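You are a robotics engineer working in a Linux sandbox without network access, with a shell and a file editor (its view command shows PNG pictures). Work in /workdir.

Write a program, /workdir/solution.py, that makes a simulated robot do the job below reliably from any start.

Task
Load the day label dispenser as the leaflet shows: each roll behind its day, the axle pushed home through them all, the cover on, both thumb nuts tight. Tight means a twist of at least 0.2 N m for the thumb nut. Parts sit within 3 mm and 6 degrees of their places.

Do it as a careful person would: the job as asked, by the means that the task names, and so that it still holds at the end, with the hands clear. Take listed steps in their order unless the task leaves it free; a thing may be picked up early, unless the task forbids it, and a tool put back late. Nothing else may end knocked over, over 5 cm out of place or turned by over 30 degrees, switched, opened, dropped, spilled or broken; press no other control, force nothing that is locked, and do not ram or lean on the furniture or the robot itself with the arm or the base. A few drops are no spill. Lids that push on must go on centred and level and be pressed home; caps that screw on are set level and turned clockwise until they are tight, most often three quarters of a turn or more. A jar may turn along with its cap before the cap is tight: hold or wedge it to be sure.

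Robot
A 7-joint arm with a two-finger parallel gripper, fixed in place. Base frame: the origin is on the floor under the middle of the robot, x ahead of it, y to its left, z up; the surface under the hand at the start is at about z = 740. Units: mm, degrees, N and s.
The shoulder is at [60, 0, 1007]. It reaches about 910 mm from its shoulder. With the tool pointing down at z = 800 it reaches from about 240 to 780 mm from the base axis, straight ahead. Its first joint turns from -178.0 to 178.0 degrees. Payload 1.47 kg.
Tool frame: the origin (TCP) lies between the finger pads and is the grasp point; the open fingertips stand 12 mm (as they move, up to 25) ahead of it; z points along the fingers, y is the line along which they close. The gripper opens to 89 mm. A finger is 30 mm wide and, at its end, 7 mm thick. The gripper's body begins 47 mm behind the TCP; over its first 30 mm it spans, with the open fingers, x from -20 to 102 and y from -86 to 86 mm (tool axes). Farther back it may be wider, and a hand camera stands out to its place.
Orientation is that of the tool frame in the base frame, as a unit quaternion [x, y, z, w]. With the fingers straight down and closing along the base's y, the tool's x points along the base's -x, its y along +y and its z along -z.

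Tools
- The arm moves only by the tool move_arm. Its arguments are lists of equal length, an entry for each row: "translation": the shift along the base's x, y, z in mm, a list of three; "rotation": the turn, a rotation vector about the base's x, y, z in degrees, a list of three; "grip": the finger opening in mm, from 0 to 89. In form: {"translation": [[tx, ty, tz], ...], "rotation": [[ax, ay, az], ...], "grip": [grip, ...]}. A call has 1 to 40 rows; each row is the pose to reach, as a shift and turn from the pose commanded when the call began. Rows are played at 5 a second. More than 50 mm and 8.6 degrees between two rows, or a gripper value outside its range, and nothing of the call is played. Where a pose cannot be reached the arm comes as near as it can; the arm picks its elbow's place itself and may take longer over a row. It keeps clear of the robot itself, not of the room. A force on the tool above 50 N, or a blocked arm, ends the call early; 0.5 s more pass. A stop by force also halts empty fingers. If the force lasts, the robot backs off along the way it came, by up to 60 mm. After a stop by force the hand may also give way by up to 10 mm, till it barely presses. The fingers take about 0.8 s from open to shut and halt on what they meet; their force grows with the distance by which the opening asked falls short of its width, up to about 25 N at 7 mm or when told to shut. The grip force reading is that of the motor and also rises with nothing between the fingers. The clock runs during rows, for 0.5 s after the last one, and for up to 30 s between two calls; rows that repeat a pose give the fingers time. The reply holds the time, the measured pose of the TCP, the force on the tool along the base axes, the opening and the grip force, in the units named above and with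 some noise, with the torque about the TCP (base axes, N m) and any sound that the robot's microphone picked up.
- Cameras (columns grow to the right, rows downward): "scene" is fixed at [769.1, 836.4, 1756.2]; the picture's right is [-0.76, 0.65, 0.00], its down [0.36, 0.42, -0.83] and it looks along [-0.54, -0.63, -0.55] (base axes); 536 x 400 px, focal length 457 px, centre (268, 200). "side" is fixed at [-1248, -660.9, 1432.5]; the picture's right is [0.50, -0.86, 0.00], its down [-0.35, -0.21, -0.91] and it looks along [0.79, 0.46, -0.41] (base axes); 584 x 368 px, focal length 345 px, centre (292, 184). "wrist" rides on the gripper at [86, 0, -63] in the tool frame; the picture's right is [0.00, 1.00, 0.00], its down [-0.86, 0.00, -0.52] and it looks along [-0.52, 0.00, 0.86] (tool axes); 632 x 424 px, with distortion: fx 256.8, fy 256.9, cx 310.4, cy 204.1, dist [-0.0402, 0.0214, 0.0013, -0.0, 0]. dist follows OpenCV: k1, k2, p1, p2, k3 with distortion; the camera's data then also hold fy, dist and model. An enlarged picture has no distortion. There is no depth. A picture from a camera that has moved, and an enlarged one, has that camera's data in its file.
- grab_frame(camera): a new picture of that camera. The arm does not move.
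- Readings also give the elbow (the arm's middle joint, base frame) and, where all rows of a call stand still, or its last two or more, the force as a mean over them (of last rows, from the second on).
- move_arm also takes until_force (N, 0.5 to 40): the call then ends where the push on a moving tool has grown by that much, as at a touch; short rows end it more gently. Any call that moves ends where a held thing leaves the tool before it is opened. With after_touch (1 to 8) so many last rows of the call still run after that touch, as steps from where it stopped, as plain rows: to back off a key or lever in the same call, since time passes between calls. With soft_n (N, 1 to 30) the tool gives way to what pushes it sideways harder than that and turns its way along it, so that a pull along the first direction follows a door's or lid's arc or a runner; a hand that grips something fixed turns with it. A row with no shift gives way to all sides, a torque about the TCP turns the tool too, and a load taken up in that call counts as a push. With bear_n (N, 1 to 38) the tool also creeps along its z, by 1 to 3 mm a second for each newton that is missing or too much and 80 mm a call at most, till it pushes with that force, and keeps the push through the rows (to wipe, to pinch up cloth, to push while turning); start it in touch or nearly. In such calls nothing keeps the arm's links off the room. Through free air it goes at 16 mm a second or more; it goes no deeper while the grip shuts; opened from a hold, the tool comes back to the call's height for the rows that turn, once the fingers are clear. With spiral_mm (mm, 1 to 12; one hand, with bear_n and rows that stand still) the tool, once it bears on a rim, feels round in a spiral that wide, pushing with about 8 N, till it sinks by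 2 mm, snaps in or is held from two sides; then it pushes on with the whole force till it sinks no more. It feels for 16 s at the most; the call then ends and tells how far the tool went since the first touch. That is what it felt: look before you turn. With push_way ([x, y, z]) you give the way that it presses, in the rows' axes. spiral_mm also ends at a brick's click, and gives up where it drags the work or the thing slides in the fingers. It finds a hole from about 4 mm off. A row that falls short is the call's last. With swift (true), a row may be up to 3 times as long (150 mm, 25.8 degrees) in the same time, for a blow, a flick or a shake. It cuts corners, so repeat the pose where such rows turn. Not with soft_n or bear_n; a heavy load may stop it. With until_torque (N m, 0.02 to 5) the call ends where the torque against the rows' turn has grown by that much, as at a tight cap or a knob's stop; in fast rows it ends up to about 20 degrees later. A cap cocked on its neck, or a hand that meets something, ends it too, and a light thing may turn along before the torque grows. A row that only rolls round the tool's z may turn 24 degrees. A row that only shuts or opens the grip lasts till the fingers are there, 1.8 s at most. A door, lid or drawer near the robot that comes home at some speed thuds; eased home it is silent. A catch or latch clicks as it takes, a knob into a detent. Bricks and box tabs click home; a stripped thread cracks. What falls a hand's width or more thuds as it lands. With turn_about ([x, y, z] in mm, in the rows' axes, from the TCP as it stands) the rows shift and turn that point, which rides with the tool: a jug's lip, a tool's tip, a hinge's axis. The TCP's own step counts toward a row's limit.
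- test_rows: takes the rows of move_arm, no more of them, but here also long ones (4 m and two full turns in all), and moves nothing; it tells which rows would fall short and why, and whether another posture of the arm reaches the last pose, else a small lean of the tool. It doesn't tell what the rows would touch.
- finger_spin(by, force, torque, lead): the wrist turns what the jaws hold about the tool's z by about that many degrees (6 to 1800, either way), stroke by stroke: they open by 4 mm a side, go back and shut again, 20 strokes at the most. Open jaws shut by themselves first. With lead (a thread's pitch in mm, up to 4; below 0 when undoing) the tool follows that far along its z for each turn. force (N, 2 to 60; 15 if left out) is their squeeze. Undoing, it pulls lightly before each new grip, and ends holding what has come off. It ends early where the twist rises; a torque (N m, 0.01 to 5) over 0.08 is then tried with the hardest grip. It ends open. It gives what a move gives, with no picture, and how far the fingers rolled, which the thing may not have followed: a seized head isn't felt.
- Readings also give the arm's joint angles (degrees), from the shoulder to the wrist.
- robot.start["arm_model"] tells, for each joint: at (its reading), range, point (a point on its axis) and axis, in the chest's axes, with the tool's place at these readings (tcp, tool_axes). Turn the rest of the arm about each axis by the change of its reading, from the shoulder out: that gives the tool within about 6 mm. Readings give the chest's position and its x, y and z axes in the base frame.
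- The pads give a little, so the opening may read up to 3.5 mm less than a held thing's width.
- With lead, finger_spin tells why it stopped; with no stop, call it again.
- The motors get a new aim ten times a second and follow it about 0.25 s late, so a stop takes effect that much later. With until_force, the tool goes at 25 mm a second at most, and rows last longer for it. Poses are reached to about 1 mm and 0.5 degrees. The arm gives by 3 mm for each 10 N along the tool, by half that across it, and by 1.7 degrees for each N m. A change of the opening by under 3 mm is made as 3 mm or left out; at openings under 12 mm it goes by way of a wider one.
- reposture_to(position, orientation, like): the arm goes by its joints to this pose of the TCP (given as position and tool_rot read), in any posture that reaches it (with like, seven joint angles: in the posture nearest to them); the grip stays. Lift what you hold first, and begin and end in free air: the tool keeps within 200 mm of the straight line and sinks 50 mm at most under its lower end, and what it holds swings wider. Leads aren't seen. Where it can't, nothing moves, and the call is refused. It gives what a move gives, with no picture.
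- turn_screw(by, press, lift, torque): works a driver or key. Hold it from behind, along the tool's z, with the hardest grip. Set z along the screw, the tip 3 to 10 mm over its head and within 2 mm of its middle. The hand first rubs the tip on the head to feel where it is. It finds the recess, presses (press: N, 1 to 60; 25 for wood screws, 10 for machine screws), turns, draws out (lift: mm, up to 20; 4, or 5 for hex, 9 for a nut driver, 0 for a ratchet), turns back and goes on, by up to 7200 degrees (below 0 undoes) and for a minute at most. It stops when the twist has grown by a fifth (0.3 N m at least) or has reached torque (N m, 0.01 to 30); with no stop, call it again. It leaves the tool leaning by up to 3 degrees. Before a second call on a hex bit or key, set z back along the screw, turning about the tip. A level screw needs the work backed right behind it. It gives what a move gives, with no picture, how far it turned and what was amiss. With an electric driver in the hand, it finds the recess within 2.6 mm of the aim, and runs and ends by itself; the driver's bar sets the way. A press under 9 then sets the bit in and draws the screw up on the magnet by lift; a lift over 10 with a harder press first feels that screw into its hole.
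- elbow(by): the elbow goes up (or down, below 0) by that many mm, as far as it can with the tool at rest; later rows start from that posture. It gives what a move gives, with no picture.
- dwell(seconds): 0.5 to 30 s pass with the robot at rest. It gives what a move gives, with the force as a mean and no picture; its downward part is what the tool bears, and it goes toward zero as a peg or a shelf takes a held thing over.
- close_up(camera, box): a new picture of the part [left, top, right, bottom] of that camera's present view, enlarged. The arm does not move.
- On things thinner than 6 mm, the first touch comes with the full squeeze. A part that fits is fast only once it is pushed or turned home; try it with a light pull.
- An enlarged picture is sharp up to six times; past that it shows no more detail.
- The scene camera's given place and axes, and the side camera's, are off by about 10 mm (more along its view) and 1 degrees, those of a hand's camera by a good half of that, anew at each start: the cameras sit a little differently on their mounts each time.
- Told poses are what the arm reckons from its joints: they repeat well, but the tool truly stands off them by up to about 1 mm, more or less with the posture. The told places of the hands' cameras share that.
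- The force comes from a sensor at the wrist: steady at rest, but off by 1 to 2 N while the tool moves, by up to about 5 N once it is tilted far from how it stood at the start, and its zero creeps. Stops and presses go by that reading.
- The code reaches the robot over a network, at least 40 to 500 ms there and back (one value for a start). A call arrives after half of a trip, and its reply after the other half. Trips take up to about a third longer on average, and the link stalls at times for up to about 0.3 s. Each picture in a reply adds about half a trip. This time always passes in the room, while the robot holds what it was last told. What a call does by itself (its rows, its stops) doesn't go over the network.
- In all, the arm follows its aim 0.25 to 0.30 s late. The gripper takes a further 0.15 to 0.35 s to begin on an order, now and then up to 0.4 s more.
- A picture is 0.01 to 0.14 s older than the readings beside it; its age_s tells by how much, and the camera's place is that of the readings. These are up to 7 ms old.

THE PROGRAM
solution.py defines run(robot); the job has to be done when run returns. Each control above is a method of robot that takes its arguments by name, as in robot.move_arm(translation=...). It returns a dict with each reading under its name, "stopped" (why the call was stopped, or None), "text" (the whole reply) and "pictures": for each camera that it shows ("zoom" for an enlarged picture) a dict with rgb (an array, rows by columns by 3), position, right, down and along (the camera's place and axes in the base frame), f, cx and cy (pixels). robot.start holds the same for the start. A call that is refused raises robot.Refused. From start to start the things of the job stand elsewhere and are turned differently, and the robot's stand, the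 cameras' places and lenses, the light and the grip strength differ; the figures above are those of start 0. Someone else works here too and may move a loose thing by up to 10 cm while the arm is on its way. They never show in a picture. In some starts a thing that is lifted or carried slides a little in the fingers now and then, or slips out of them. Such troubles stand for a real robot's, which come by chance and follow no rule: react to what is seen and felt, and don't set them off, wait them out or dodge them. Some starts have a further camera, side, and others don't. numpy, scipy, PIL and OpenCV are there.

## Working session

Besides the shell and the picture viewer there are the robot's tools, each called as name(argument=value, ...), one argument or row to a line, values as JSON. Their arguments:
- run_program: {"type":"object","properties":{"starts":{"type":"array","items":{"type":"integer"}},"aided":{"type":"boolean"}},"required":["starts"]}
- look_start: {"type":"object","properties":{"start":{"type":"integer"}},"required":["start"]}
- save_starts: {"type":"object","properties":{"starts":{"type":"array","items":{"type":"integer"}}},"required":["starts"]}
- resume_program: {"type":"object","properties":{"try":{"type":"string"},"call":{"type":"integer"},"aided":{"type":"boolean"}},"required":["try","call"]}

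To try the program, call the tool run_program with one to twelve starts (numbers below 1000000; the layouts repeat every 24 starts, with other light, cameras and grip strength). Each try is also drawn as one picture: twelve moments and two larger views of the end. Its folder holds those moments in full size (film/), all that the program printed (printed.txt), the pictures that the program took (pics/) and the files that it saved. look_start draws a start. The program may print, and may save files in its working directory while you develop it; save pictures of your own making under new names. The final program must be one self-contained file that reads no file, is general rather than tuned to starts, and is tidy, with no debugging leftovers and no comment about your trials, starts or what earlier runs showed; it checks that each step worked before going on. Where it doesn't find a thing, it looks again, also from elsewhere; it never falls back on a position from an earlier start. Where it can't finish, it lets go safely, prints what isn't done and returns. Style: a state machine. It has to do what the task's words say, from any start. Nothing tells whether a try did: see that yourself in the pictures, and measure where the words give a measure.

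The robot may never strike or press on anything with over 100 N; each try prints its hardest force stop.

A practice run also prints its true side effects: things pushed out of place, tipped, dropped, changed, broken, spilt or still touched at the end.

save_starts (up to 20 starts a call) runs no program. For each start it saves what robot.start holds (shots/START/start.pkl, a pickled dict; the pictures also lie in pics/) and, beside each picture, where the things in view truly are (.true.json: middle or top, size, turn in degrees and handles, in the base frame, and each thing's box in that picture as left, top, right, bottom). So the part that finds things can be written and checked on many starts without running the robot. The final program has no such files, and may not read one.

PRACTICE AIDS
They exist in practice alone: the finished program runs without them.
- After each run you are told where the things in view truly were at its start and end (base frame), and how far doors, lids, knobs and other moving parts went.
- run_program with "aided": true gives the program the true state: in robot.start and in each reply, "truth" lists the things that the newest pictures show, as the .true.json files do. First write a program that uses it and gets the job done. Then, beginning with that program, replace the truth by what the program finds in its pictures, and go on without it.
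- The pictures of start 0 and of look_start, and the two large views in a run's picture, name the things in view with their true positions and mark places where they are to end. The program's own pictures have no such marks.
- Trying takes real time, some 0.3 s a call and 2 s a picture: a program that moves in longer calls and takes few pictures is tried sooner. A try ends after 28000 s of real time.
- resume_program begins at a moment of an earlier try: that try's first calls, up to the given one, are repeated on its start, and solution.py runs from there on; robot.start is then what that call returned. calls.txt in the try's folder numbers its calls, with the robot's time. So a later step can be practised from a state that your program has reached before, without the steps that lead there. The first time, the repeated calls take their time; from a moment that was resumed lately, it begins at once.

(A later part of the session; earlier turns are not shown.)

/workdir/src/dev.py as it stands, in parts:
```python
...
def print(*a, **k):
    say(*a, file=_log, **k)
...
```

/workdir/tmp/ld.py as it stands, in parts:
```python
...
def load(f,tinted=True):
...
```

```bash
cd /workdir && cat src/dev.py; cat tl.sh lg.sh; for s in 5 7 3; do echo == $s; grep -n "TROUBLE\|DROP\|SKIPPED" runs/042_start$s/log.txt | cut -c1-170; done
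```

```text
# ---- development only ----
import pickle, time, traceback, sys, os, glob, builtins
np.set_printoptions(precision=2, suppress=True, linewidth=160)
_log = open('log.txt', 'w', buffering=1)
say = builtins.print
def print(*a, **k):
    say(*a, file=_log, **k)
class Spy:
    def __init__(s, robot):
        s._r = robot; s.start = robot.start; s.Refused = robot.Refused; s.truth = {}; s.n = 0; s.t = 0; s.last = robot.start; s.verbose = True
        s.take(robot.start)
    def take(s, r):
        nuts = 0
        for t in r.get('truth') or []:
            k = t['name']
            if k == 'thumb nut':
                k = k + str(nuts); nuts += 1
            s.truth[k] = t
        s.fresh = r.get('truth')
        if 't' in r: s.t = r['t']; s.last = r
    def __getattr__(s, k):
        f = getattr(s._r, k)
        def call(**kw):
            r = f(**kw); s.n += 1; s.take(r)
            if 'elbow' in r and k not in ('close_up', 'grab_frame'):
                W = np.array(r['position']) - 247 * Rotation.from_quat(r['tool_rot']).as_matrix()[:, 2] - SHOULDER; E = np.array(r['elbow']) - SHOULDER
                A = axis_frame([0, 0, 0], W).into(E); sw = np.degrees(np.arctan2(A[1], A[2]))
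                if k == 'elbow' or abs(sw - getattr(s, '_sw', 0) if '_sw' in s.__dict__ else sw) > 20: print('   SWIVEL %d %.0f' % (s.n, sw), r['joint angles']); s._sw = sw
            if k not in ('close_up', 'grab_frame', 'test_rows'):
                extra = {a: b for a, b in r.items() if a not in ('stopped', 'text', 't', 'position', 'tool_rot', 'force', 'moment', 'grip_width', 'grip_force', 'joint angles', 'elbow', "joints allow a turn about the tool's z of", 'chest position', 'chest axes', 'truth', 'pictures', 'mean force')}
                if s.verbose or extra or r['stopped']:
                    J = JOB[0]
                    p = np.array(r['position']); F = np.array(r.get('mean force', r['force'])); M = np.array(r['moment'])
                    if J and J.frame is not None: p = J.frame.into(p); F = F @ J.frame.axes; M = M @ J.frame.axes
                    o = {a: b for a, b in kw.items() if a not in ('translation', 'rotation', 'grip', 'push_way')}
                    print(f"   [{s.n} t={s.t}] {k if k != 'move_arm' else len(kw['grip'])} {o or ''} p={p.round(1)} F={F.round(1)} M={M} w={r['grip_width']} gf={r['grip_force']}", (r['stopped'] or '').replace('the force on the tool changed by as much as was asked', 'TOUCH').split('; the commanded')[0], {a: b for a, b in extra.items() if not a.startswith('stop')} or '', 'SHORT' if 'out of reach' in r['text'] else '')
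            return r
        return call
JOB = [None]; TAG = ['']; EXTRA = [None]
_look = Eye.look
def look(self, points=None):
    v = _look(self, points)
    J = JOB[0]; v.n = self.robot.n; v.truth = self.robot.fresh
    fr = lambda f: None if f is None else (f.origin, f.axes)
    ok, jpg = cv2.imencode('.png', v.rgb[..., ::-1])
    pickle.dump(dict(png=jpg, f=v.f, centre=v.centre, told=fr(v.told), tool=fr(v.tool), opening=v.opening, mount=fr(self.mount), frame=fr(J.frame), truth=self.robot.fresh, tag=TAG[0], inD=True, tint=self.tint, extra=EXTRA[0], parts=flat(J.parts), within=fr(self.within)), open('w%04d.pk' % self.robot.n, 'wb'))
    return v
Eye.look = look
def truth_frame(th):
    red = np.array(th['red label roll']['centre']); br = np.array(th['brown label roll']['centre'])
    h = round(heading_of(br - red) / 45) * 45
    o = red + 374 * level(h) - 35 * level(h + 90); o[2] = 740
    return flat_frame(o, h)
def tell(J, *names):
    for t in J.robot.fresh or []:
        if any(n in t['name'] for n in names):
            print('   TRUE', t['name'], J.frame.into(t['centre']).round(1), 'yaw', round(wrap(t['yaw'] - J.frame.heading), 1), 'tilt', t['tilt'], t['foot_top_z'], ('pitch %.1f' % axle_pitch(t)) if 'axle' in t['name'] else '', {k: v for k, v in t.items() if k not in ('name', 'centre', 'size', 'yaw', 'tilt', 'foot_top_z')} or '')
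def peek(J, *names):
    """fresh truth of everything via the scene camera"""
    J.robot.grab_frame(camera='scene'); tell(J, *names)
def flat(o):
    if isinstance(o, Frame): return ('F', o.origin, o.axes)
    if isinstance(o, dict): return {k: flat(v) for k, v in o.items()}
    if isinstance(o, list): return [flat(v) for v in o]
    if type(o).__name__ == 'Part': return ('P', flat(dict(o.__dict__, bad_grips=[])))
    return o
def unflat(o):
    if isinstance(o, tuple) and len(o) == 3 and isinstance(o[0], str) and o[0] == 'F': return Frame(o[1], o[2])
    if isinstance(o, tuple) and len(o) == 2 and isinstance(o[0], str) and o[0] == 'P':
        p = Part.__new__(Part); p.__dict__.update(unflat(o[1])); return p
    if isinstance(o, dict): return {k: unflat(v) for k, v in o.items()}
    if isinstance(o, list): return [unflat(v) for v in o]
    return o
def checkpoint(J, state):
    J.hand.note(J.robot.move_arm(translation=[[0, 0, 0]], rotation=[[0, 0, 0]], grip=[J.hand.grip]))
    d = dict(ip=J.parts.index(J.part) if J.part else None, job=flat({k: v for k, v in J.__dict__.items() if k not in ('robot', 'hand', 'eye', 'setbacks', 'traces', 'grip')}), eye=flat({k: v for k, v in J.eye.__dict__.items() if k not in ('robot', 'hand')}),
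             aim=(J.hand.aim_p, J.hand.aim_R, J.hand.grip), n=J.robot.n, state=state, t=J.robot.t, p=J.hand.p, truth=J.robot.truth)
    pickle.dump(d, open('c%04d.ck' % J.robot.n, 'wb')); print('CHECKPOINT', state, J.robot.n, J.robot.t)
def make(robot):
    """a fresh job, or the one whose checkpoint matches the resumed moment"""
    robot = Spy(robot)
    if robot.start['t'] < 1:
        J = Job(robot); JOB[0] = J; return J, 'locate'
    best = None
    for f in sorted(glob.glob('/workdir/runs/*/c*.ck'), reverse=True):
        d = pickle.load(open(f, 'rb'))
        e = abs(d['t'] - robot.start['t']) * 0.02 + np.abs(d['p'] - robot.start['position']).max()
        if best is None or e < best[0]: best = (e, f, d)
    e, f, d = best; say('resume from', f, e)
    J = Job.__new__(Job); JOB[0] = J; J.robot = robot; J.hand = Hand(robot); J.hand.aim_p, J.hand.aim_R, J.hand.grip = d['aim']
    J.eye = Eye.__new__(Eye); J.eye.__dict__.update(unflat(d['eye'])); J.eye.robot, J.eye.hand = robot, J.hand
    J.__dict__.update(unflat(d['job'])); J.axle, J.cover = J.parts[7:9]; J.setbacks = {}; J.traces = []; J.__dict__.setdefault('inspected', True); [(p.__dict__.setdefault('lost_at', None), p.__dict__.setdefault('bad_grips', [])) for p in J.parts]; J.part = J.parts[d['ip']] if d['ip'] is not None else None; robot.n = d['n']; robot.truth = {**d['truth'], **robot.truth}
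    return J, d['state']
def axle_pitch(t):
    ext = t['foot_top_z'][1] - t['foot_top_z'][0]; tilt = np.radians(t['tilt'])
    ps = np.radians(np.arange(0, 30, 0.05)); r = np.arccos(np.clip(np.cos(tilt) / np.cos(ps), -1, 1))
    return np.degrees(ps[np.abs(262 * np.sin(ps) + 22 * np.cos(ps) * (np.abs(np.cos(r)) + np.sin(r)) - ext).argmin()])
_measure = Job.measure
def measure(self, part, guess, view, *a, **k):
    f = 'w%04d.pk' % view.n; d = pickle.load(open(f, 'rb')); d['tag'] = '%s %s' % (STATE[0], part)
    d['extra'] = flat(dict(kind=part.kind, name=part.name, guess=guess, a=list(a), k=k)); pickle.dump(d, open(f, 'wb'))
    pose, share = _measure(self, part, guess, view, *a, **k)
    key = {'roll': part.name + ' label', 'axle': 'axle', 'cover': 'cover', 'nut': 'thumb'}[part.kind]
    T = [t for t in self.robot.fresh or [] if key in t['name']]
    s = ''
    if T:
        t = min(T, key=lambda t: np.linalg.norm(self.frame.into(t['centre']) - pose.origin))
        s = 'err %s true yaw %.1f tilt %s' % ((pose.origin - self.frame.into(t['centre'])).round(1), wrap(t['yaw'] - self.frame.heading), t['tilt'])
    print('  MEASURE w%04d' % self.robot.n, part, 'q %.2f' % share, pose.origin.round(1), 'moved', (pose.origin - guess.origin).round(1), part.turn_onto(guess, pose).round(1), 'h %.1f z %.1f' % (pose.heading, np.degrees(np.arcsin(pose.axes[2, 0]))), s)
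    TAG[0] = STATE[0]; EXTRA[0] = None
    return pose, share
Job.measure = measure
STATE = ['']
def final(J):
    T = J.robot.truth
    if not all(p.done for p in J.parts) or 'clear cover' not in T: return
    J.go(J.vantage(np.array([-60.0, 0, 50]), 330.0, (0.2, 0.4, -1)), OPEN); J.eye.look(); T = J.robot.truth
    nuts = sorted((J.frame.into(t['centre']) for t in J.robot.fresh if 'thumb' in t['name']), key=lambda p: p[0])
    if len(nuts) < 2: print('FINAL nuts unseen'); return
    o = (nuts[0] + nuts[1]) / 2 - NUT_Z * EZ
    e = lambda k, p: J.frame.into(T[k]['centre']) - o - p.seat.origin
    rolls = np.array([e(p.name + ' label roll', p) for p in J.parts[:7]])
    print('FINAL rolls', np.abs(rolls).max(0).round(1), 'axle', e('axle rod', J.axle).round(1), 'cover', e('clear cover', J.cover).round(1))

_anyhow = fit_anyhow
def fit_anyhow(part, place, views, obstacles):
    J = JOB[0]; t0 = time.process_time(); pose, share = _anyhow(part, place, views, obstacles)
    pickle.dump(dict(ns=[v.n for v in views], place=flat(place), kind=part.kind, name=part.name), open('x%04d.ex' % J.robot.n, 'wb'))
    key = part.name + ' label' if part.kind == 'roll' else part.kind if part.kind != 'nut' else 'thumb'
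    T = [t for v in views for t in v.truth or [] if key in t['name']]; s = ''
    if T:
        t = min(T, key=lambda t: np.linalg.norm(J.frame.into(t['centre']) - pose.origin))
        s = 'err %s true yaw %.1f tilt %s' % ((pose.origin - J.frame.into(t['centre'])).round(1), wrap(t['yaw'] - J.frame.heading), t['tilt'])
    print('  EXAMINE', [v.n for v in views], part, 'q %.2f' % share, pose.origin.round(1), 'h %.0f tilt %.0f' % (pose.heading, np.degrees(np.arccos(pose.axes[2, 2 if part.kind == 'cover' else 0]))), s, '%.1fs' % (time.process_time() - t0))
    return pose, share
#!/bin/bash
# tl.sh 029_1 [from-pattern] [n]
r=$(ls -d runs/${1/_/_start}); grep -v "TRUE\|CHECKPOINT" $r/log.txt | sed -n "/${2:-.}/,\$p" | sed "s/{'until_force': \([0-9.]*\)}/uf\1/; s/  */ /g; s/stopped in row/row/" | cut -c1-${4:-170} | head -${3:-60}
#!/bin/bash
# lg.sh 022_1 [pattern]
r=$(ls -d runs/${1/_/_start}); grep -E "${2:-MEASURE|TROUBLE|twists|frame}" $r/log.txt | cut -c1-${3:-190}
== 5
196:DROP axle row 1 of 16 [ 46. 169. 140.] w 0.0
197:TROUBLE fit_axle axle dropped
247:DROP axle row 11 of 15 [-266.   14.  140.] w 0.0
248:TROUBLE fit_axle axle dropped
299:DROP axle row 10 of 13 [-302.    8.  140.] w 10.1
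300:TROUBLE fit_axle axle dropped
339:TROUBLE fit_axle axle the arm was stopped on its way: out of reach
365:TROUBLE fit_axle axle the arm was stopped on its way: out of reach
393:TROUBLE fit_axle axle the arm was stopped on its way: out of reach
419:TROUBLE fit_axle axle the arm was stopped on its way: out of reach
447:TROUBLE fit_axle axle the arm was stopped on its way: out of reach
475:TROUBLE fit_axle axle the arm was stopped on its way: out of reach
503:TROUBLE fit_axle axle the arm was stopped on its way: out of reach
529:TROUBLE fit_axle axle the arm was stopped on its way: out of reach
557:TROUBLE fit_axle axle the arm was stopped on its way: out of reach
== 7
193:DROP axle row 23 of 27 [-298.    6.  140.] w 0.0
194:TROUBLE fit_axle axle dropped
293:TROUBLE search axle the axle was not found
378:TROUBLE search axle the axle was not found
393:TROUBLE survey axle the arm was stopped on its way: out of reach
405:TROUBLE survey axle the arm was stopped on its way: out of reach
417:TROUBLE survey axle the arm was stopped on its way: out of reach
419:SKIPPED axle
424:TROUBLE survey cover the arm was stopped on its way: out of reach
434:TROUBLE survey cover the arm was stopped on its way: out of reach
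444:TROUBLE survey cover the arm was stopped on its way: out of reach
454:TROUBLE survey cover the arm was stopped on its way: out of reach
464:TROUBLE survey cover the arm was stopped on its way: out of reach
466:SKIPPED cover
== 3
197:DROP axle row 6 of 10 [-281.   48.  140.] w 0.0
198:TROUBLE fit_axle axle dropped
254:TROUBLE take axle the axle is no longer where it was
327:TROUBLE take axle the fingers did not close on the axle
396:TROUBLE take axle the fingers did not close on the axle
472:TROUBLE take axle the axle is no longer where it was
502:TROUBLE take axle the axle cannot be reached where it lies
504:SKIPPED axle
521:DROP cover row 2 of 6 [  3. -57. 140.] w 0.0
522:TROUBLE fit_cover cover dropped
568:DROP cover row 4 of 6 [-72.  -0. 140.] w 0.0
569:TROUBLE fit_cover cover dropped
613:DROP cover row 3 of 6 [ 50. -29. 140.] w 0.0
614:TROUBLE fit_cover cover dropped
709:DROP MON nut row 9 of 11 [117.   0. 140.] w 0.0
710:TROUBLE fit_nut MON nut dropped
754:TROUBLE take MON nut the fingers did not close on the MON nut
793:DROP MON nut row 7 of 12 [  6.  34. 140.] w 0.0
794:TROUBLE fit_nut MON nut dropped
883:TROUBLE survey SUN nut the arm was stopped on its way: out of reach
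895:TROUBLE survey SUN nut the arm was stopped on its way: out of reach
907:TROUBLE survey SUN nut the arm was stopped on its way: out of reach
934:TROUBLE survey SUN nut the arm was stopped on its way: out of reach
944:TROUBLE survey SUN nut the arm was stopped on its way: out of reach
946:SKIPPED SUN nut
952:TROUBLE finish None the arm was stopped on its way: out of reach
960:TROUBLE locate None the arm was stopped on its way: out of reach
968:TROUBLE locate None the arm was stopped on its way: out of reach
976:TROUBLE locate None the arm was stopped on its way: out of reach
984:TROUBLE locate None the arm was stopped on its way: out of reach
986:SKIPPED None
```

```bash
cd /workdir && sed -n 299,366p runs/042_start5/log.txt | grep -v TRUE | cut -c1-200; echo; sed -n 370,420p runs/042_start7/log.txt | grep -v TRUE | cut -c1-200; echo; sed -n 865,910p runs/042_start3/log.txt | grep -v TRUE | cut -c1-200; ls runs/042_start5 | grep -v "\.pk\|\.ck"
```

```text
DROP axle row 10 of 13 [-302.    8.  140.] w 10.1
TROUBLE fit_axle axle dropped
Setback: dropped.
STATE recover axle t=500
   [227 t=501.5] 3  p=[-238.3   62.3  140.5] F=[ 0.  -0.2 -0.2] M=[0.1  0.03 0.01] w=10.1 gf=25.3   
   [228 t=503.0] 8 {'until_force': 10.0} p=[-237.7   64.1  155.2] F=[ 0.1 -0.4 -0.7] M=[0.08 0.02 0.01] w=10.1 gf=25.8  {'out of reach, approached as far as the arm can': 'row 3 (row 3: joint 6, 7 at 
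   SWIVEL 229 78 [-49.1, 72.3, -86.8, 64.9, -95.3, -87.1, 175.2]
   [229 t=504.2] elbow {'by': 300.0} p=[-237.7   64.2  154.9] F=[-0.1  0.  -0.5] M=[0.02 0.01 0.03] w=10.1 gf=26.3  {'out of reach, approached as far as the arm can': 'row 1'} SHORT
STATE set_aside axle t=504
   [230 t=506.6] 8  p=[-213.6   87.8   93.2] F=[-0.  -0.4 -0.6] M=[0.08 0.02 0.02] w=10.1 gf=26.0   
   SWIVEL 231 57 [-41.3, 68.3, -71.6, 93.2, -92.0, -69.8, 146.4]
   [231 t=509.3] 10 {'until_force': 3.0} p=[-213.2   88.2   45.4] F=[ 0.3 -0.3 -0.1] M=[0.1  0.06 0.  ] w=10.1 gf=25.7   
   [232 t=512.2] 11 {'until_force': 3.0} p=[-212.8   87.5   34.4] F=[0.8 0.1 1.8] M=[0.01 0.08 0.03] w=10.1 gf=26.1 stopped in row 11: TOUCH  
   [233 t=513.7] 5 {'until_force': 3.0} p=[-213.1   87.3   34.3] F=[ 0.6 -0.1  1.8] M=[0.02 0.06 0.04] w=10.1 gf=26.2 stopped in row 4: TOUCH  
   [234 t=515.9] 4  p=[-212.6   88.    34.2] F=[ 0.2 -0.2  1.3] M=[0.05 0.02 0.01] w=24.5 gf=0.1   
   [235 t=519.0] 6 {'until_force': 10.0} p=[-213.1   87.4   94.6] F=[-0.  -0.3  1. ] M=[ 0.07 -0.    0.02] w=24.5 gf=0.1   
   [236 t=519.9] 1  p=[-213.1   87.4   94.2] F=[ 0.  -0.3  1.2] M=[0.07 0.01 0.02] w=24.5 gf=0.2   
CHECKPOINT take 236 519.9
STATE take axle t=520
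   [237 t=522.5] 6  p=[-212.7  111.8  105. ] F=[ 0.1 -0.5  0.9] M=[0.13 0.04 0.01] w=40.2 gf=0.0   
  MEASURE w0238 axle q 1.40 [-172.   109.2   10.8] moved [ 0.9  0.2 -0.3] [0.  0.  0.1] h 35.2 z -3.2 err [ 0.6 -1.4 -1.3] true yaw -145.0 tilt 82
   [239 t=525.0] 4  p=[-211.6  106.    85.7] F=[ 0.1 -0.4  1.2] M=[ 0.09 -0.01  0.03] w=24.5 gf=0.0   
   [240 t=528.6] 14 {'until_force': 5.0} p=[-212.1   87.9   33.2] F=[0.1 0.1 1.2] M=[0.05 0.01 0.02] w=24.5 gf=0.0   
   [241 t=530.7] 4  p=[-212.6   88.4   33.9] F=[ 0.1 -0.2  1.5] M=[0.08 0.03 0.04] w=10.1 gf=25.9   
   [242 t=533.9] 6 {'until_force': 15.0} p=[-212.1   88.4   93.7] F=[ 0.1  0.2 -0.3] M=[0.04 0.02 0.02] w=10.1 gf=25.9   
STATE fit_axle axle t=534
   SWIVEL 243 85 [-49.0, 77.1, -91.6, 65.2, -89.3, -89.6, 175.4]
   [243 t=535.6] 15  p=[-238.3   63.1  140.6] F=[-0.1  0.1 -0.3] M=[0.04 0.02 0.01] w=10.1 gf=25.2  {'out of reach, approached as far as the arm can': 'row 5 (row 5: joint 7 at its end (1 is at the sh
TROUBLE fit_axle axle the arm was stopped on its way: out of reach
Setback: the arm was stopped on its way: out of reach.
STATE recover axle t=536
   [245 t=537.2] 3  p=[-238.3   63.1  140. ] F=[ 0.1 -0.2 -0.1] M=[0.09 0.02 0.02] w=10.1 gf=26.3   
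   [246 t=538.4] 8 {'until_force': 10.0} p=[-236.1   62.9  149.1] F=[-0.3 -0.1 -0.3] M=[ 0.06 -0.03  0.02] w=10.1 gf=26.4  {'out of reach, approached as far as the arm can': 'row 2 (row 2: joint 7 at 
   SWIVEL 247 84 [-48.7, 75.9, -91.3, 65.0, -90.3, -89.7, 175.3]
   [247 t=539.4] elbow {'by': 300.0} p=[-235.8   62.4  149. ] F=[ 0.1 -0.1  0. ] M=[0.06 0.01 0.02] w=10.1 gf=25.9  {'out of reach, approached as far as the arm can': 'row 1'} SHORT
STATE set_aside axle t=539
   SWIVEL 248 63 [-39.3, 67.6, -78.3, 91.5, -93.6, -75.5, 150.1]
   [248 t=541.8] 8  p=[-212.1   87.7   93.7] F=[-0.  -0.4 -0.5] M=[0.11 0.04 0.02] w=10.1 gf=26.3   
   [249 t=544.5] 10 {'until_force': 3.0} p=[-212.4   87.2   45.6] F=[ 0.1 -0.6  0. ] M=[0.14 0.04 0.03] w=10.1 gf=25.6   
   [250 t=547.3] 11 {'until_force': 3.0} p=[-211.9   87.2   34.1] F=[ 0.1 -0.2  1.6] M=[ 0.11 -0.01  0.01] w=10.1 gf=25.7 stopped in row 11: TOUCH  
   [251 t=548.8] 5 {'until_force': 3.0} p=[-211.8   87.2   34.1] F=[ 0.2 -0.2  1.4] M=[0.06 0.03 0.  ] w=10.1 gf=26.0 stopped in row 4: TOUCH  
   [252 t=550.9] 4  p=[-211.8   87.2   34.1] F=[ 0.1 -0.2  1.4] M=[0.06 0.01 0.02] w=24.5 gf=0.1   
   [253 t=554.1] 6 {'until_force': 10.0} p=[-211.9   87.    94. ] F=[-0.1 -0.3  1.4] M=[ 0.11 -0.03  0.03] w=24.5 gf=0.1   
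   [254 t=555.0] 1  p=[-212.2   87.2   94.2] F=[-0.1 -0.3  1.3] M=[0.11 0.02 0.02] w=24.5 gf=0.0   
CHECKPOINT take 254 555.0
STATE take axle t=555
   [255 t=557.6] 6  p=[-211.5  111.3  104.3] F=[-0.1 -0.5  0.9] M=[0.12 0.01 0.02] w=40.2 gf=0.0   
  MEASURE w0256 axle q 1.45 [-171.5  108.    10.9] moved [ 0.5 -1.3  0.1] [-0.  -0.  -0.2] h 35.0 z -3.2 err [ 1.1 -1.3 -1.2] true yaw -145.0 tilt 83
   [257 t=560.2] 4  p=[-211.2  103.4   85.4] F=[-0.1 -0.5  1.2] M=[ 0.09 -0.01  0.03] w=24.5 gf=0.1   
   [258 t=563.7] 14 {'until_force': 5.0} p=[-212.3   86.2   33.5] F=[-0.1 -0.4  1.5] M=[ 0.14 -0.01  0.01] w=24.5 gf=0.0   
   [259 t=565.7] 4  p=[-211.9   85.9   33.6] F=[-0.1 -0.4  1.5] M=[ 0.13 -0.05  0.06] w=10.1 gf=25.7   
   [260 t=568.8] 6 {'until_force': 15.0} p=[-211.9   86.    93.7] F=[-0.  -0.1 -0.3] M=[0.09 0.02 0.02] w=10.1 gf=25.7   
STATE fit_axle axle t=569
   [261 t=570.5] 15  p=[-238.3   61.9  140. ] F=[ 0.2 -0.1  0.1] M=[0.08 0.04 0.01] w=10.1 gf=25.7  {'out of reach, approached as far as the arm can': 'row 5 (row 5: joint 7 at its end (1 is at the sh
TROUBLE fit_axle axle the arm was stopped on its way: out of reach
Setback: the arm was stopped on its way: out of reach.

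   [340 t=679.8] 27  p=[ 64.  108.3 159.9] F=[ 0.5 -0.1  0. ] M=[0.01 0.05 0.  ] w=88.8 gf=0.0   
  EXAMINE [337, 339, 341] axle q 0.32 [-45.8  98.5   1.5] h -180 tilt 92 err [172.7 111.8 -11.1] true yaw 161.8 tilt 51 0.7s
   [342 t=689.9] 40  p=[-285.5   11.6  159.5] F=[ 0.7 -0.4  0.2] M=[0.06 0.1  0.01] w=88.8 gf=0.1   
   [343 t=692.1] 7  p=[-327.4   17.3  159.4] F=[ 0.5 -0.5  0.1] M=[0.06 0.09 0.  ] w=88.8 gf=0.0   
   SWIVEL 345 -27 [-14.3, 66.6, 37.1, 44.8, -63.2, 110.3, 116.1]
   [345 t=696.9] 17  p=[-224.1  -47.4  109.7] F=[ 0.1 -0.2 -1. ] M=[0.04 0.05 0.04] w=88.8 gf=0.0   
   [347 t=702.6] 22  p=[-239.2  100.8  109.2] F=[ 0.3 -0.1 -0.3] M=[ 0.    0.08 -0.06] w=88.8 gf=0.0   
  EXAMINE [344, 346, 348] axle q 0.61 [-211.4   21.2   18.9] h -1 tilt 90 err [ 7.1 34.5  6.4] true yaw 161.8 tilt 51 0.7s
TROUBLE search axle the axle was not found
Setback: the axle was not found.
STATE recover axle t=703
   [350 t=705.6] 3  p=[-239.3  100.7  109.4] F=[0.8 0.2 0.2] M=[ 0.01  0.05 -0.05] w=88.8 gf=0.0   
   SWIVEL 351 26 [-103.6, -27.9, 73.3, 142.5, -93.0, -14.1, 139.4]
   [351 t=708.9] 8 {'until_force': 10.0} p=[-239.2  101.   168.8] F=[0.6 0.1 0.2] M=[-0.02  0.06 -0.03] w=88.8 gf=0.0   
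   SWIVEL 352 23 [-102.1, -25.0, 72.6, 141.8, -97.3, -11.5, 142.4]
   [352 t=710.1] elbow {'by': 300.0} p=[-238.9  100.8  169.2] F=[0.8 0.4 0. ] M=[-0.05  0.08 -0.04] w=88.8 gf=0.1  {'out of reach, approached as far as the arm can': 'row 1'} SHORT
STATE choose axle t=710
STATE inspect axle t=710
STATE choose axle t=710
CHECKPOINT survey 353 711.1
STATE survey axle t=711
   SWIVEL 354 113 [-148.3, -84.6, 56.7, 97.8, -90.6, -94.6, 175.2]
   [354 t=713.1] 9  p=[-230.3   56.4  266.6] F=[ 0.6 -0.1 -0.1] M=[-0.01  0.08 -0.01] w=88.8 gf=0.0  {'out of reach, approached as far as the arm can': 'row 5 (row 5: joint 6, 7 at its end (1 is at th
TROUBLE survey axle the arm was stopped on its way: out of reach
Setback: the arm was stopped on its way: out of reach.
STATE recover axle t=713
   [356 t=715.0] 3  p=[-230.3   56.4  266.5] F=[ 0.5 -0.1 -0.2] M=[ 0.01  0.08 -0.02] w=88.8 gf=0.1   
   SWIVEL 357 111 [-147.5, -83.7, 57.5, 97.9, -91.7, -93.5, 175.3]
   [357 t=716.1] elbow {'by': 300.0} p=[-229.9   56.5  266.3] F=[0.2 0.1 0. ] M=[-0.01  0.01  0.01] w=88.8 gf=0.0  {'out of reach, approached as far as the arm can': 'row 1'} SHORT
STATE choose axle t=716
STATE inspect axle t=716
STATE choose axle t=716
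CHECKPOINT survey 358 717.2
STATE survey axle t=717
   [359 t=718.5] 7  p=[-229.6   56.2  267.5] F=[ 0.3  0.3 -0.2] M=[-0.04  0.05  0.  ] w=88.8 gf=0.0  {'out of reach, approached as far as the arm can': 'row 2 (row 2: joint 6, 7 at its end (1 is at th
TROUBLE survey axle the arm was stopped on its way: out of reach
Setback: the arm was stopped on its way: out of reach.
STATE recover axle t=718
   [361 t=720.3] 3  p=[-229.4   56.3  267.1] F=[ 0.6  0.4 -0.2] M=[-0.06  0.09  0.  ] w=88.8 gf=0.0   
   SWIVEL 362 112 [-148.2, -84.4, 56.7, 97.6, -90.9, -94.6, 175.1]
   [362 t=721.5] elbow {'by': 300.0} p=[-229.4   56.3  267.1] F=[ 0.5  0.4 -0.2] M=[-0.06  0.07  0.01] w=88.8 gf=0.0  {'out of reach, approached as far as the arm can': 'row 1'} SHORT
STATE choose axle t=722
STATE inspect axle t=722
STATE choose axle t=722
CHECKPOINT survey 363 722.5
STATE survey axle t=722
   [364 t=723.8] 7  p=[-229.1   56.4  268.1] F=[ 0.5 -0.1  0. ] M=[ 0.01  0.05 -0.02] w=88.8 gf=0.1  {'out of reach, approached as far as the arm can': 'row 2 (row 2: joint 6, 7 at its end (1 is at th
TROUBLE survey axle the arm was stopped on its way: out of reach
Setback: the arm was stopped on its way: out of reach.
SKIPPED axle
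STATE choose axle t=724

   [705 t=1135.1] 32  p=[118.1  15.7 136.1] F=[ 0.2  0.4 -1.6] M=[-0.2   0.04 -0.01] w=26.0 gf=24.9   
  MEASURE w0706 MON nut q 0.80 [117.   -1.1 115. ] moved [ 0.2 -1.4 -0.6] [-0.1  0.  -0. ] h -152.7 z 89.8 err [ 0.7 -0.6 -0.8] true yaw 129.9 tilt 0
  MEASURE w0706 MON nut q 0.91 [116.8  -2.  111.6] moved [ 0.  -2.2  5. ] [-0.1  0.  -0. ] h -157.8 z 89.8 err [ 0.6 -1.5 -4.1] true yaw 129.9 tilt 0
  MEASURE w0706 MON nut q 0.94 [117.   -1.8 113.9] moved [ 0.2 -2.1 -1.6] [-5.7  0.5 -0. ] h 86.8 z 84.5 err [ 0.7 -1.3 -1.8] true yaw 129.9 tilt 0
   [707 t=1136.5] 2  p=[117.7  17.9 140.2] F=[ 0.6  0.8 -1.8] M=[-0.27  0.07 -0.07] w=26.0 gf=25.0   
   [708 t=1138.3] 6 {'until_force': 3.0} p=[118.1  17.2 126.8] F=[ 0.5  0.8 -1.3] M=[-0.21  0.06 -0.05] w=26.0 gf=25.0   
   [709 t=1140.8] 8 {'until_force': 3.0} p=[117.6  16.5 120.3] F=[ 0.3 -2.3 -1.8] M=[-0.23  0.06 -0.07] w=26.0 gf=25.0 stopped in row 8: TOUCH  
   [710 t=1141.6] 1  p=[117.6  16.6 120.4] F=[ 0.2 -1.6 -1.7] M=[-0.34  0.06 -0.02] w=26.0 gf=24.9   
CHECKPOINT tighten 710 1141.6
STATE tighten MON nut t=1142
   [711 t=1143.6] 4  p=[118.6  17.4 120.3] F=[ 0.1 -0.1 -1.4] M=[-0.19  0.04 -0.02] w=38.5 gf=0.1   
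   [712 t=1146.6] 6 {'until_force': 10.0} p=[118.3  17.5 180.7] F=[ 0.4  0.6 -1.5] M=[-0.24  0.06 -0.05] w=38.5 gf=0.0   
STATE choose MON nut t=1147
CHECKPOINT survey 713 1147.4
STATE survey SUN nut t=1147
  MEASURE w0716 SUN nut q 0.00 [146.7 -16.4   8. ] moved [0. 0. 0.] [0. 0. 0.] h 0.0 z 90.0 err [ 30.4 -15.9 -89.8] true yaw 128.9 tilt 0
   SWIVEL 717 -163 [-82.4, 52.6, -22.8, 24.5, -148.0, -89.5, 138.7]
   [717 t=1153.3] 7  p=[-272.3  100.8  311.1] F=[ 0.3  0.6 -0.7] M=[-0.12  0.04  0.  ] w=88.9 gf=0.0  {'out of reach, approached as far as the arm can': 'row 4 (row 4: the arm is stretched; short by 1
TROUBLE survey SUN nut the arm was stopped on its way: out of reach
Setback: the arm was stopped on its way: out of reach.
STATE recover SUN nut t=1153
   [719 t=1154.6] 3  p=[-272.6  100.9  311.3] F=[ 0.1  0.7 -0.6] M=[-0.1   0.04  0.  ] w=88.9 gf=0.0   
   SWIVEL 720 14 [-81.4, 50.5, -23.1, 28.7, -148.2, -87.8, 137.7]
   [720 t=1155.5] elbow {'by': 300.0} p=[-271.8  100.9  310.7] F=[-0.4  0.6 -0.5] M=[-0.11 -0.04  0.03] w=88.9 gf=0.0  {'out of reach, approached as far as the arm can': 'row 1'} SHORT
STATE choose SUN nut t=1156
CHECKPOINT survey 721 1156.3
STATE survey SUN nut t=1156
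  MEASURE w0724 SUN nut q 0.00 [146.4 -16.6   8. ] moved [0. 0. 0.] [0. 0. 0.] h 0.0 z 90.0 err [ 30.2 -16.1 -89.8] true yaw 128.9 tilt 0
   SWIVEL 725 -154 [-81.7, 52.4, -25.9, 25.5, -145.3, -89.4, 137.4]
   [725 t=1160.6] 7  p=[-273.   100.8  310.7] F=[-0.4  0.6 -0.4] M=[-0.12 -0.04  0.04] w=88.9 gf=0.0  {'out of reach, approached as far as the arm can': 'row 4 (row 4: the arm is stretched; short by 1
TROUBLE survey SUN nut the arm was stopped on its way: out of reach
Setback: the arm was stopped on its way: out of reach.
STATE recover SUN nut t=1161
   [727 t=1161.9] 3  p=[-273.   100.8  310.9] F=[-0.3  0.6 -0.5] M=[-0.11 -0.03  0.03] w=88.9 gf=0.1   
   SWIVEL 728 17 [-81.2, 51.5, -26.1, 27.3, -145.4, -88.7, 136.9]
   [728 t=1162.9] elbow {'by': 300.0} p=[-272.6  100.8  311.2] F=[ 0.   1.  -0.6] M=[-0.16  0.01  0.01] w=88.9 gf=0.0  {'out of reach, approached as far as the arm can': 'row 1'} SHORT
STATE choose SUN nut t=1163
CHECKPOINT survey 729 1163.7
STATE survey SUN nut t=1164
  MEASURE w0732 SUN nut q 0.00 [146.  -16.5   8. ] moved [0. 0. 0.] [0. 0. 0.] h 0.0 z 90.0 err [ 29.8 -16.1 -89.8] true yaw 128.9 tilt 0
   SWIVEL 733 -165 [-80.6, 52.5, -28.7, 25.7, -143.0, -89.9, 137.3]
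   [733 t=1168.0] 8  p=[-268.2   98.6  311.5] F=[-0.1  1.  -0.7] M=[-0.18 -0.01  0.02] w=88.9 gf=0.1  {'out of reach, approached as far as the arm can': 'row 4 (row 4: the arm is stretched; short by 3
TROUBLE survey SUN nut the arm was stopped on its way: out of reach
Setback: the arm was stopped on its way: out of reach.
STATE recover SUN nut t=1168
   [735 t=1169.3] 3  p=[-268.4   98.6  311.7] F=[-0.2  0.9 -0.7] M=[-0.16  0.01  0.01] w=88.9 gf=0.2   
calls.txt
film
film.png
log.txt
pics
printed.txt
solution.py
x0181.ex
x0215.ex
```

```bash
cd /workdir && python3 - <<'E'
import pickle,glob
d=pickle.load(open(sorted(glob.glob('shots/*/start.pkl'))[0],'rb'))
import pprint
pprint.pprint(d['arm_model'],width=200)
print([k for k in d])
E
grep -h "SWIVEL" runs/036_start*/log.txt runs/035_start*/log.txt | cut -c1-100 | head -70; grep -n "out of reach" runs/042_start3/log.txt | grep -v "elbow\|TROUBLE\|Setback" | cut -c150-420 | head -3;  grep -n "SWIVEL" runs/042_start3/log.txt | cut -c1-100
```

```text
{'at': [-90.04, -20.68, -0.46, 111.88, -0.18, 88.79, 89.48],
 'axis': [[0.0, 0.0, 1.0], [1.0, -0.0007, 0.0], [0.0003, 0.3531, 0.9356], [1.0, -0.0082, 0.0028], [-0.0082, -0.9997, -0.021], [1.0, -0.0082, -0.0003], [-0.0003, -0.0001, -1.0]],
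 'point': [[60.0, 0.0, 0.0], [60.0, 0.0, 0.0], [60.1, 103.5, 274.1], [59.6, 54.4, 292.7], [56.6, -289.7, 363.0], [56.6, -289.7, 363.0], [55.9, -365.7, 266.0]],
 'range': [[-175.0, 175.0], [-116.0, 118.0], [-175.0, 175.0], [-3.0, 181.0], [-175.0, 175.0], [-95.0, 178.0], [-175.0, 175.0]],
 'slides': [False, False, False, False, False, False, False],
 'tcp': [55.9, -365.7, 116.2],
 'tool_axes': [[-1.0, -0.0009, 0.0003], [-0.0009, 1.0, -0.0001], [-0.0003, -0.0001, -1.0]]}
['stopped', 'text', 't', 'position', 'tool_rot', 'force', 'moment', 'grip_width', 'grip_force', 'joint angles', 'elbow', 'chest position', 'chest axes', 'pictures', 'arm_model']
m can': 'row 4 (row 4: the arm is stretched; short by 10.0 mm and 0.0 degrees)'} SHORT
m can': 'row 4 (row 4: the arm is stretched; short by 10.0 mm and 0.0 degrees)'} SHORT
m can': 'row 4 (row 4: the arm is stretched; short by 32.0 mm and 1.0 degrees)'} SHORT
2:   SWIVEL 3 -2 [-45.8, -17.0, -4.7, 123.8, -2.4, 48.4, 1.9]
215:   SWIVEL 165 4 [-79.2, 55.5, -4.3, 38.0, 3.4, 86.6, -126.8]
244:   SWIVEL 201 -45 [8.0, -46.9, -77.2, 163.1, 56.0, -31.6, -113.7]
251:   SWIVEL 204 3 [-54.8, 15.1, -11.9, 118.6, 4.2, 46.9, -114.2]
259:   SWIVEL 209 2 [-54.2, 9.9, -12.5, 114.6, 2.6, 55.9, -113.0]
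332:   SWIVEL 289 10 [-41.6, 19.6, -27.5, 118.7, 12.2, 44.3, -120.0]
355:   SWIVEL 312 -13 [-39.3, -21.1, -29.5, 126.0, 6.3, 60.1, -54.9]
366:   SWIVEL 324 13 [-34.3, 23.2, -26.7, 80.4, 25.2, 64.4, -46.9]
383:   SWIVEL 348 -23 [-6.7, -21.9, -84.6, 169.3, -19.0, -21.9, -46.6]
401:   SWIVEL 360 -12 [79.3, -19.9, -144.5, 120.2, -16.2, 44.4, -101.3]
431:   SWIVEL 389 13 [65.9, 20.4, -147.5, 120.1, 28.5, 88.0, -122.4]
441:   SWIVEL 400 -23 [88.7, -27.7, -131.7, 78.7, -0.8, 77.6, -78.4]
454:   SWIVEL 416 44 [77.0, 51.0, -137.8, 132.7, 51.4, 91.8, -96.2]
460:   SWIVEL 427 76 [9.8, 74.4, -85.8, 95.1, 39.2, 80.5, 55.1]
468:   SWIVEL 432 25 [-9.9, 27.1, -60.4, 117.9, 30.4, 51.9, -132.4]
477:   SWIVEL 438 4 [-46.5, 9.9, -20.0, 115.0, 4.1, 55.8, -114.0]
491:   SWIVEL 448 29 [-61.7, 62.5, -23.6, 44.7, 49.0, 65.5, -30.2]
495:   SWIVEL 453 5 [-58.6, 39.4, 2.5, 100.6, 44.4, -5.5, -64.5]
510:   SWIVEL 459 39 [-17.2, 52.0, -48.5, 75.3, 38.6, 69.5, 68.6]
541:   SWIVEL 471 5 [-44.5, 21.5, -13.8, 94.1, 5.2, 64.9, 75.2]
586:   SWIVEL 499 4 [-47.0, 21.8, -11.1, 95.8, -3.1, 61.0, 79.1]
634:   SWIVEL 527 -8 [-69.1, 21.1, 22.2, 98.1, -1.1, 62.3, -92.7]
730:   SWIVEL 595 -8 [-57.8, 20.6, 21.0, 96.9, -8.0, 63.9, 5.2]
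759:   SWIVEL 624 -5 [-89.0, 24.0, 10.2, 110.1, -8.1, 46.5, 11.7]
769:   SWIVEL 635 17 [-80.0, -41.5, 18.9, 143.1, 9.5, 57.3, 9.7]
772:   SWIVEL 639 -9 [-78.5, 11.6, 40.6, 97.3, -23.3, 60.0, 48.3]
814:   SWIVEL 660 -15 [-73.1, 24.8, 35.8, 93.0, -14.7, 71.8, 7.6]
819:   SWIVEL 662 9 [-80.4, -13.0, 33.8, 121.1, 10.3, 49.8, -7.3]
828:   SWIVEL 678 -13 [-96.8, 16.5, 46.9, 115.6, -20.7, 62.4, -28.0]
881:   SWIVEL 717 -163 [-82.4, 52.6, -22.8, 24.5, -148.0, -89.5, 138.7]
887:   SWIVEL 720 14 [-81.4, 50.5, -23.1, 28.7, -148.2, -87.8, 137.7]
893:   SWIVEL 725 -154 [-81.7, 52.4, -25.9, 25.5, -145.3, -89.4, 137.4]
899:   SWIVEL 728 17 [-81.2, 51.5, -26.1, 27.3, -145.4, -88.7, 136.9]
905:   SWIVEL 733 -165 [-80.6, 52.5, -28.7, 25.7, -143.0, -89.9, 137.3]
911:   SWIVEL 736 -169 [-80.6, 52.4, -28.6, 25.7, -143.0, -89.8, 137.2]
916:   SWIVEL 738 10 [-72.4, 23.0, -26.9, 75.2, -154.0, -71.3, 128.2]
932:   SWIVEL 763 59 [-108.0, -45.2, 57.3, 115.7, -140.8, -72.2, 172.9]
938:   SWIVEL 768 51 [-175.6, -40.5, 90.2, 85.7, -129.0, -75.7, 148.6]
956:   SWIVEL 775 50 [-175.3, -40.1, 89.8, 86.3, -129.2, -75.0, 147.6]
964:   SWIVEL 780 51 [-175.4, -40.2, 89.7, 85.5, -129.2, -75.6, 148.0]
972:   SWIVEL 785 51 [-175.4, -40.0, 89.2, 85.0, -129.1, -75.9, 148.1]
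980:   SWIVEL 790 52 [-175.7, -40.0, 89.1, 84.0, -129.1, -76.7, 148.5]
```

```bash
cd /workdir && head -5 runs/036_start62/calls.txt | cut -c1-300; for r in runs/04[012]_*; do echo $r $(grep -h SWIVEL $r/log.txt | python3 -c "
import sys,re,numpy as np
J=np.array([eval(l[l.index('['):]) for l in sys.stdin])
print(len(J), 'max|j3|',np.abs(J[:,2]).max(),'max j4',J[:,3].max(),'max|j5|',np.abs(J[:,4]).max(),'min j6',J[:,5].min())
"); done; grep -n SWIVEL runs/042_start5/log.txt | head -20 | cut -c1-100; echo; grep -n SWIVEL runs/042_start7/log.txt | head -30 | cut -c1-100
```

```text
1 0.2 s close_up
2 8.8 s move_arm
3 9.1 s close_up
4 9.7 s close_up
5 12.8 s move_arm
runs/040_start1 28 max|j3| 74.0 max j4 154.8 max|j5| 62.6 min j6 -38.2
runs/040_start14 80 max|j3| 60.1 max j4 160.2 max|j5| 92.5 min j6 12.6
runs/040_start2 116 max|j3| 154.9 max j4 163.4 max|j5| 128.7 min j6 -47.5
runs/041_start12 21 max|j3| 154.3 max j4 155.7 max|j5| 74.3 min j6 2.6
runs/041_start20 17 max|j3| 58.0 max j4 138.2 max|j5| 33.4 min j6 22.3
runs/041_start3 42 max|j3| 56.5 max j4 155.5 max|j5| 85.4 min j6 28.7
runs/041_start7 40 max|j3| 170.6 max j4 156.9 max|j5| 85.4 min j6 3.5
runs/042_start10 71 max|j3| 172.5 max j4 164.0 max|j5| 75.2 min j6 -7.1
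runs/042_start16 96 max|j3| 174.4 max j4 167.2 max|j5| 122.1 min j6 -31.4
runs/042_start20 17 max|j3| 91.2 max j4 167.3 max|j5| 80.8 min j6 -34.7
runs/042_start3 42 max|j3| 147.5 max j4 169.3 max|j5| 154.0 min j6 -89.9
runs/042_start5 36 max|j3| 99.1 max j4 126.9 max|j5| 95.3 min j6 -94.7
runs/042_start7 36 max|j3| 165.7 max j4 161.7 max|j5| 99.7 min j6 -95.1
2:   SWIVEL 3 4 [-64.2, -18.8, 10.7, 125.3, 5.2, 48.2, -4.0]
120:   SWIVEL 110 25 [-63.8, 67.1, -25.0, 50.3, 10.7, 57.2, 57.2]
139:   SWIVEL 123 0 [-76.8, 36.0, -0.1, 85.6, -0.1, 58.2, -121.9]
216:   SWIVEL 167 -0 [-50.9, -4.5, -2.0, 126.9, -0.7, 56.7, 28.2]
243:   SWIVEL 189 29 [-66.1, 57.0, -32.0, 50.6, 27.0, 78.3, 43.7]
265:   SWIVEL 195 11 [-76.2, 55.9, -12.7, 37.8, 10.5, 87.0, 50.8]
295:   SWIVEL 223 80 [-49.1, 74.9, -88.2, 64.6, -93.1, -87.3, 175.8]
317:   SWIVEL 229 78 [-49.1, 72.3, -86.8, 64.9, -95.3, -87.1, 175.2]
321:   SWIVEL 231 57 [-41.3, 68.3, -71.6, 93.2, -92.0, -69.8, 146.4]
337:   SWIVEL 243 85 [-49.0, 77.1, -91.6, 65.2, -89.3, -89.6, 175.4]
344:   SWIVEL 247 84 [-48.7, 75.9, -91.3, 65.0, -90.3, -89.7, 175.3]
347:   SWIVEL 248 63 [-39.3, 67.6, -78.3, 91.5, -93.6, -75.5, 150.1]
369:   SWIVEL 264 95 [-49.0, 80.3, -99.1, 65.8, -82.7, -94.5, 175.2]
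371:   SWIVEL 265 79 [-48.5, 72.9, -87.9, 65.8, -94.1, -87.3, 174.9]
375:   SWIVEL 267 58 [-41.1, 68.7, -72.0, 92.6, -91.9, -70.2, 147.2]
391:   SWIVEL 279 88 [-48.8, 78.5, -93.6, 65.2, -87.1, -90.9, 175.2]
398:   SWIVEL 283 80 [-48.7, 74.1, -88.2, 64.7, -93.3, -87.9, 175.3]
402:   SWIVEL 285 59 [-40.6, 69.2, -72.6, 92.9, -91.2, -70.6, 147.0]
423:   SWIVEL 300 95 [-49.3, 80.1, -98.7, 64.7, -83.1, -94.6, 175.5]
425:   SWIVEL 301 77 [-48.8, 72.2, -86.7, 65.0, -95.3, -87.0, 175.2]

2:   SWIVEL 4 4 [-2.0, -21.0, 8.2, 127.2, 4.5, 48.8, -3.1]
211:   SWIVEL 164 -6 [-35.3, 28.4, 12.6, 83.7, -6.3, 68.9, -112.1]
241:   SWIVEL 200 28 [-37.3, -33.0, 44.1, 126.3, 43.2, 77.2, -84.7]
250:   SWIVEL 210 -19 [-62.6, 33.8, 32.8, 65.5, 0.6, 76.0, -64.2]
265:   SWIVEL 231 -76 [-93.7, 78.4, 79.3, 78.0, -31.7, 78.9, -67.8]
267:   SWIVEL 233 -46 [-62.8, 50.0, 65.3, 81.4, -50.6, 85.5, -29.8]
273:   SWIVEL 239 -75 [-107.8, 74.0, 85.2, 128.5, -36.5, 58.3, -54.0]
275:   SWIVEL 241 -34 [-62.4, 33.1, 78.9, 113.3, -36.7, 74.9, -0.8]
277:   SWIVEL 243 -57 [-108.6, 58.3, 106.5, 148.6, -69.3, 53.1, -63.4]
283:   SWIVEL 250 -7 [-91.6, 5.6, 115.2, 148.7, -94.2, 32.7, 103.6]
286:   SWIVEL 252 -59 [-166.6, 67.1, 122.2, 155.0, -41.9, 83.2, 80.7]
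288:   SWIVEL 254 -3 [-131.3, 3.9, 136.3, 145.5, -29.8, 76.3, 135.5]
290:   SWIVEL 256 -44 [-173.9, 61.0, 134.6, 161.7, -40.1, 74.2, 172.4]
298:   SWIVEL 261 -41 [-174.7, 61.0, 143.2, 154.3, -31.7, 82.1, 169.8]
305:   SWIVEL 263 32 [-162.1, -41.3, 131.9, 56.1, 10.4, 97.8, 102.2]
310:   SWIVEL 272 1 [-111.8, -1.2, 127.0, 101.1, -10.4, 94.6, 146.8]
321:   SWIVEL 284 28 [-137.3, -42.4, 138.9, 52.4, 6.0, 93.0, 90.4]
331:   SWIVEL 295 -35 [-145.5, 45.6, 143.5, 134.7, -45.6, 85.3, 91.2]
333:   SWIVEL 298 7 [-105.4, -11.8, 148.0, 90.2, -9.6, 92.4, 129.7]
342:   SWIVEL 308 36 [-168.8, -40.5, 125.0, 65.4, 15.3, 77.0, 56.5]
351:   SWIVEL 320 -31 [-110.3, 70.3, 165.7, 149.1, -33.7, 106.0, 103.9]
354:   SWIVEL 324 -52 [-22.5, 54.9, 71.0, 79.7, -49.2, 90.6, 13.2]
356:   SWIVEL 326 -21 [-51.7, 19.5, 86.5, 144.5, -99.7, 44.7, 101.3]
359:   SWIVEL 328 -44 [-55.6, 42.6, 76.8, 108.3, -37.1, 61.6, 126.4]
365:   SWIVEL 335 -90 [-102.8, 88.2, 87.6, 138.8, -58.2, 55.3, -29.0]
368:   SWIVEL 338 -50 [-47.6, 47.6, 83.9, 107.0, -46.3, 83.4, 18.9]
374:   SWIVEL 345 -27 [-14.3, 66.6, 37.1, 44.8, -63.2, 110.3, 116.1]
382:   SWIVEL 351 26 [-103.6, -27.9, 73.3, 142.5, -93.0, -14.1, 139.4]
384:   SWIVEL 352 23 [-102.1, -25.0, 72.6, 141.8, -97.3, -11.5, 142.4]
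391:   SWIVEL 354 113 [-148.3, -84.6, 56.7, 97.8, -90.6, -94.6, 175.2]
```

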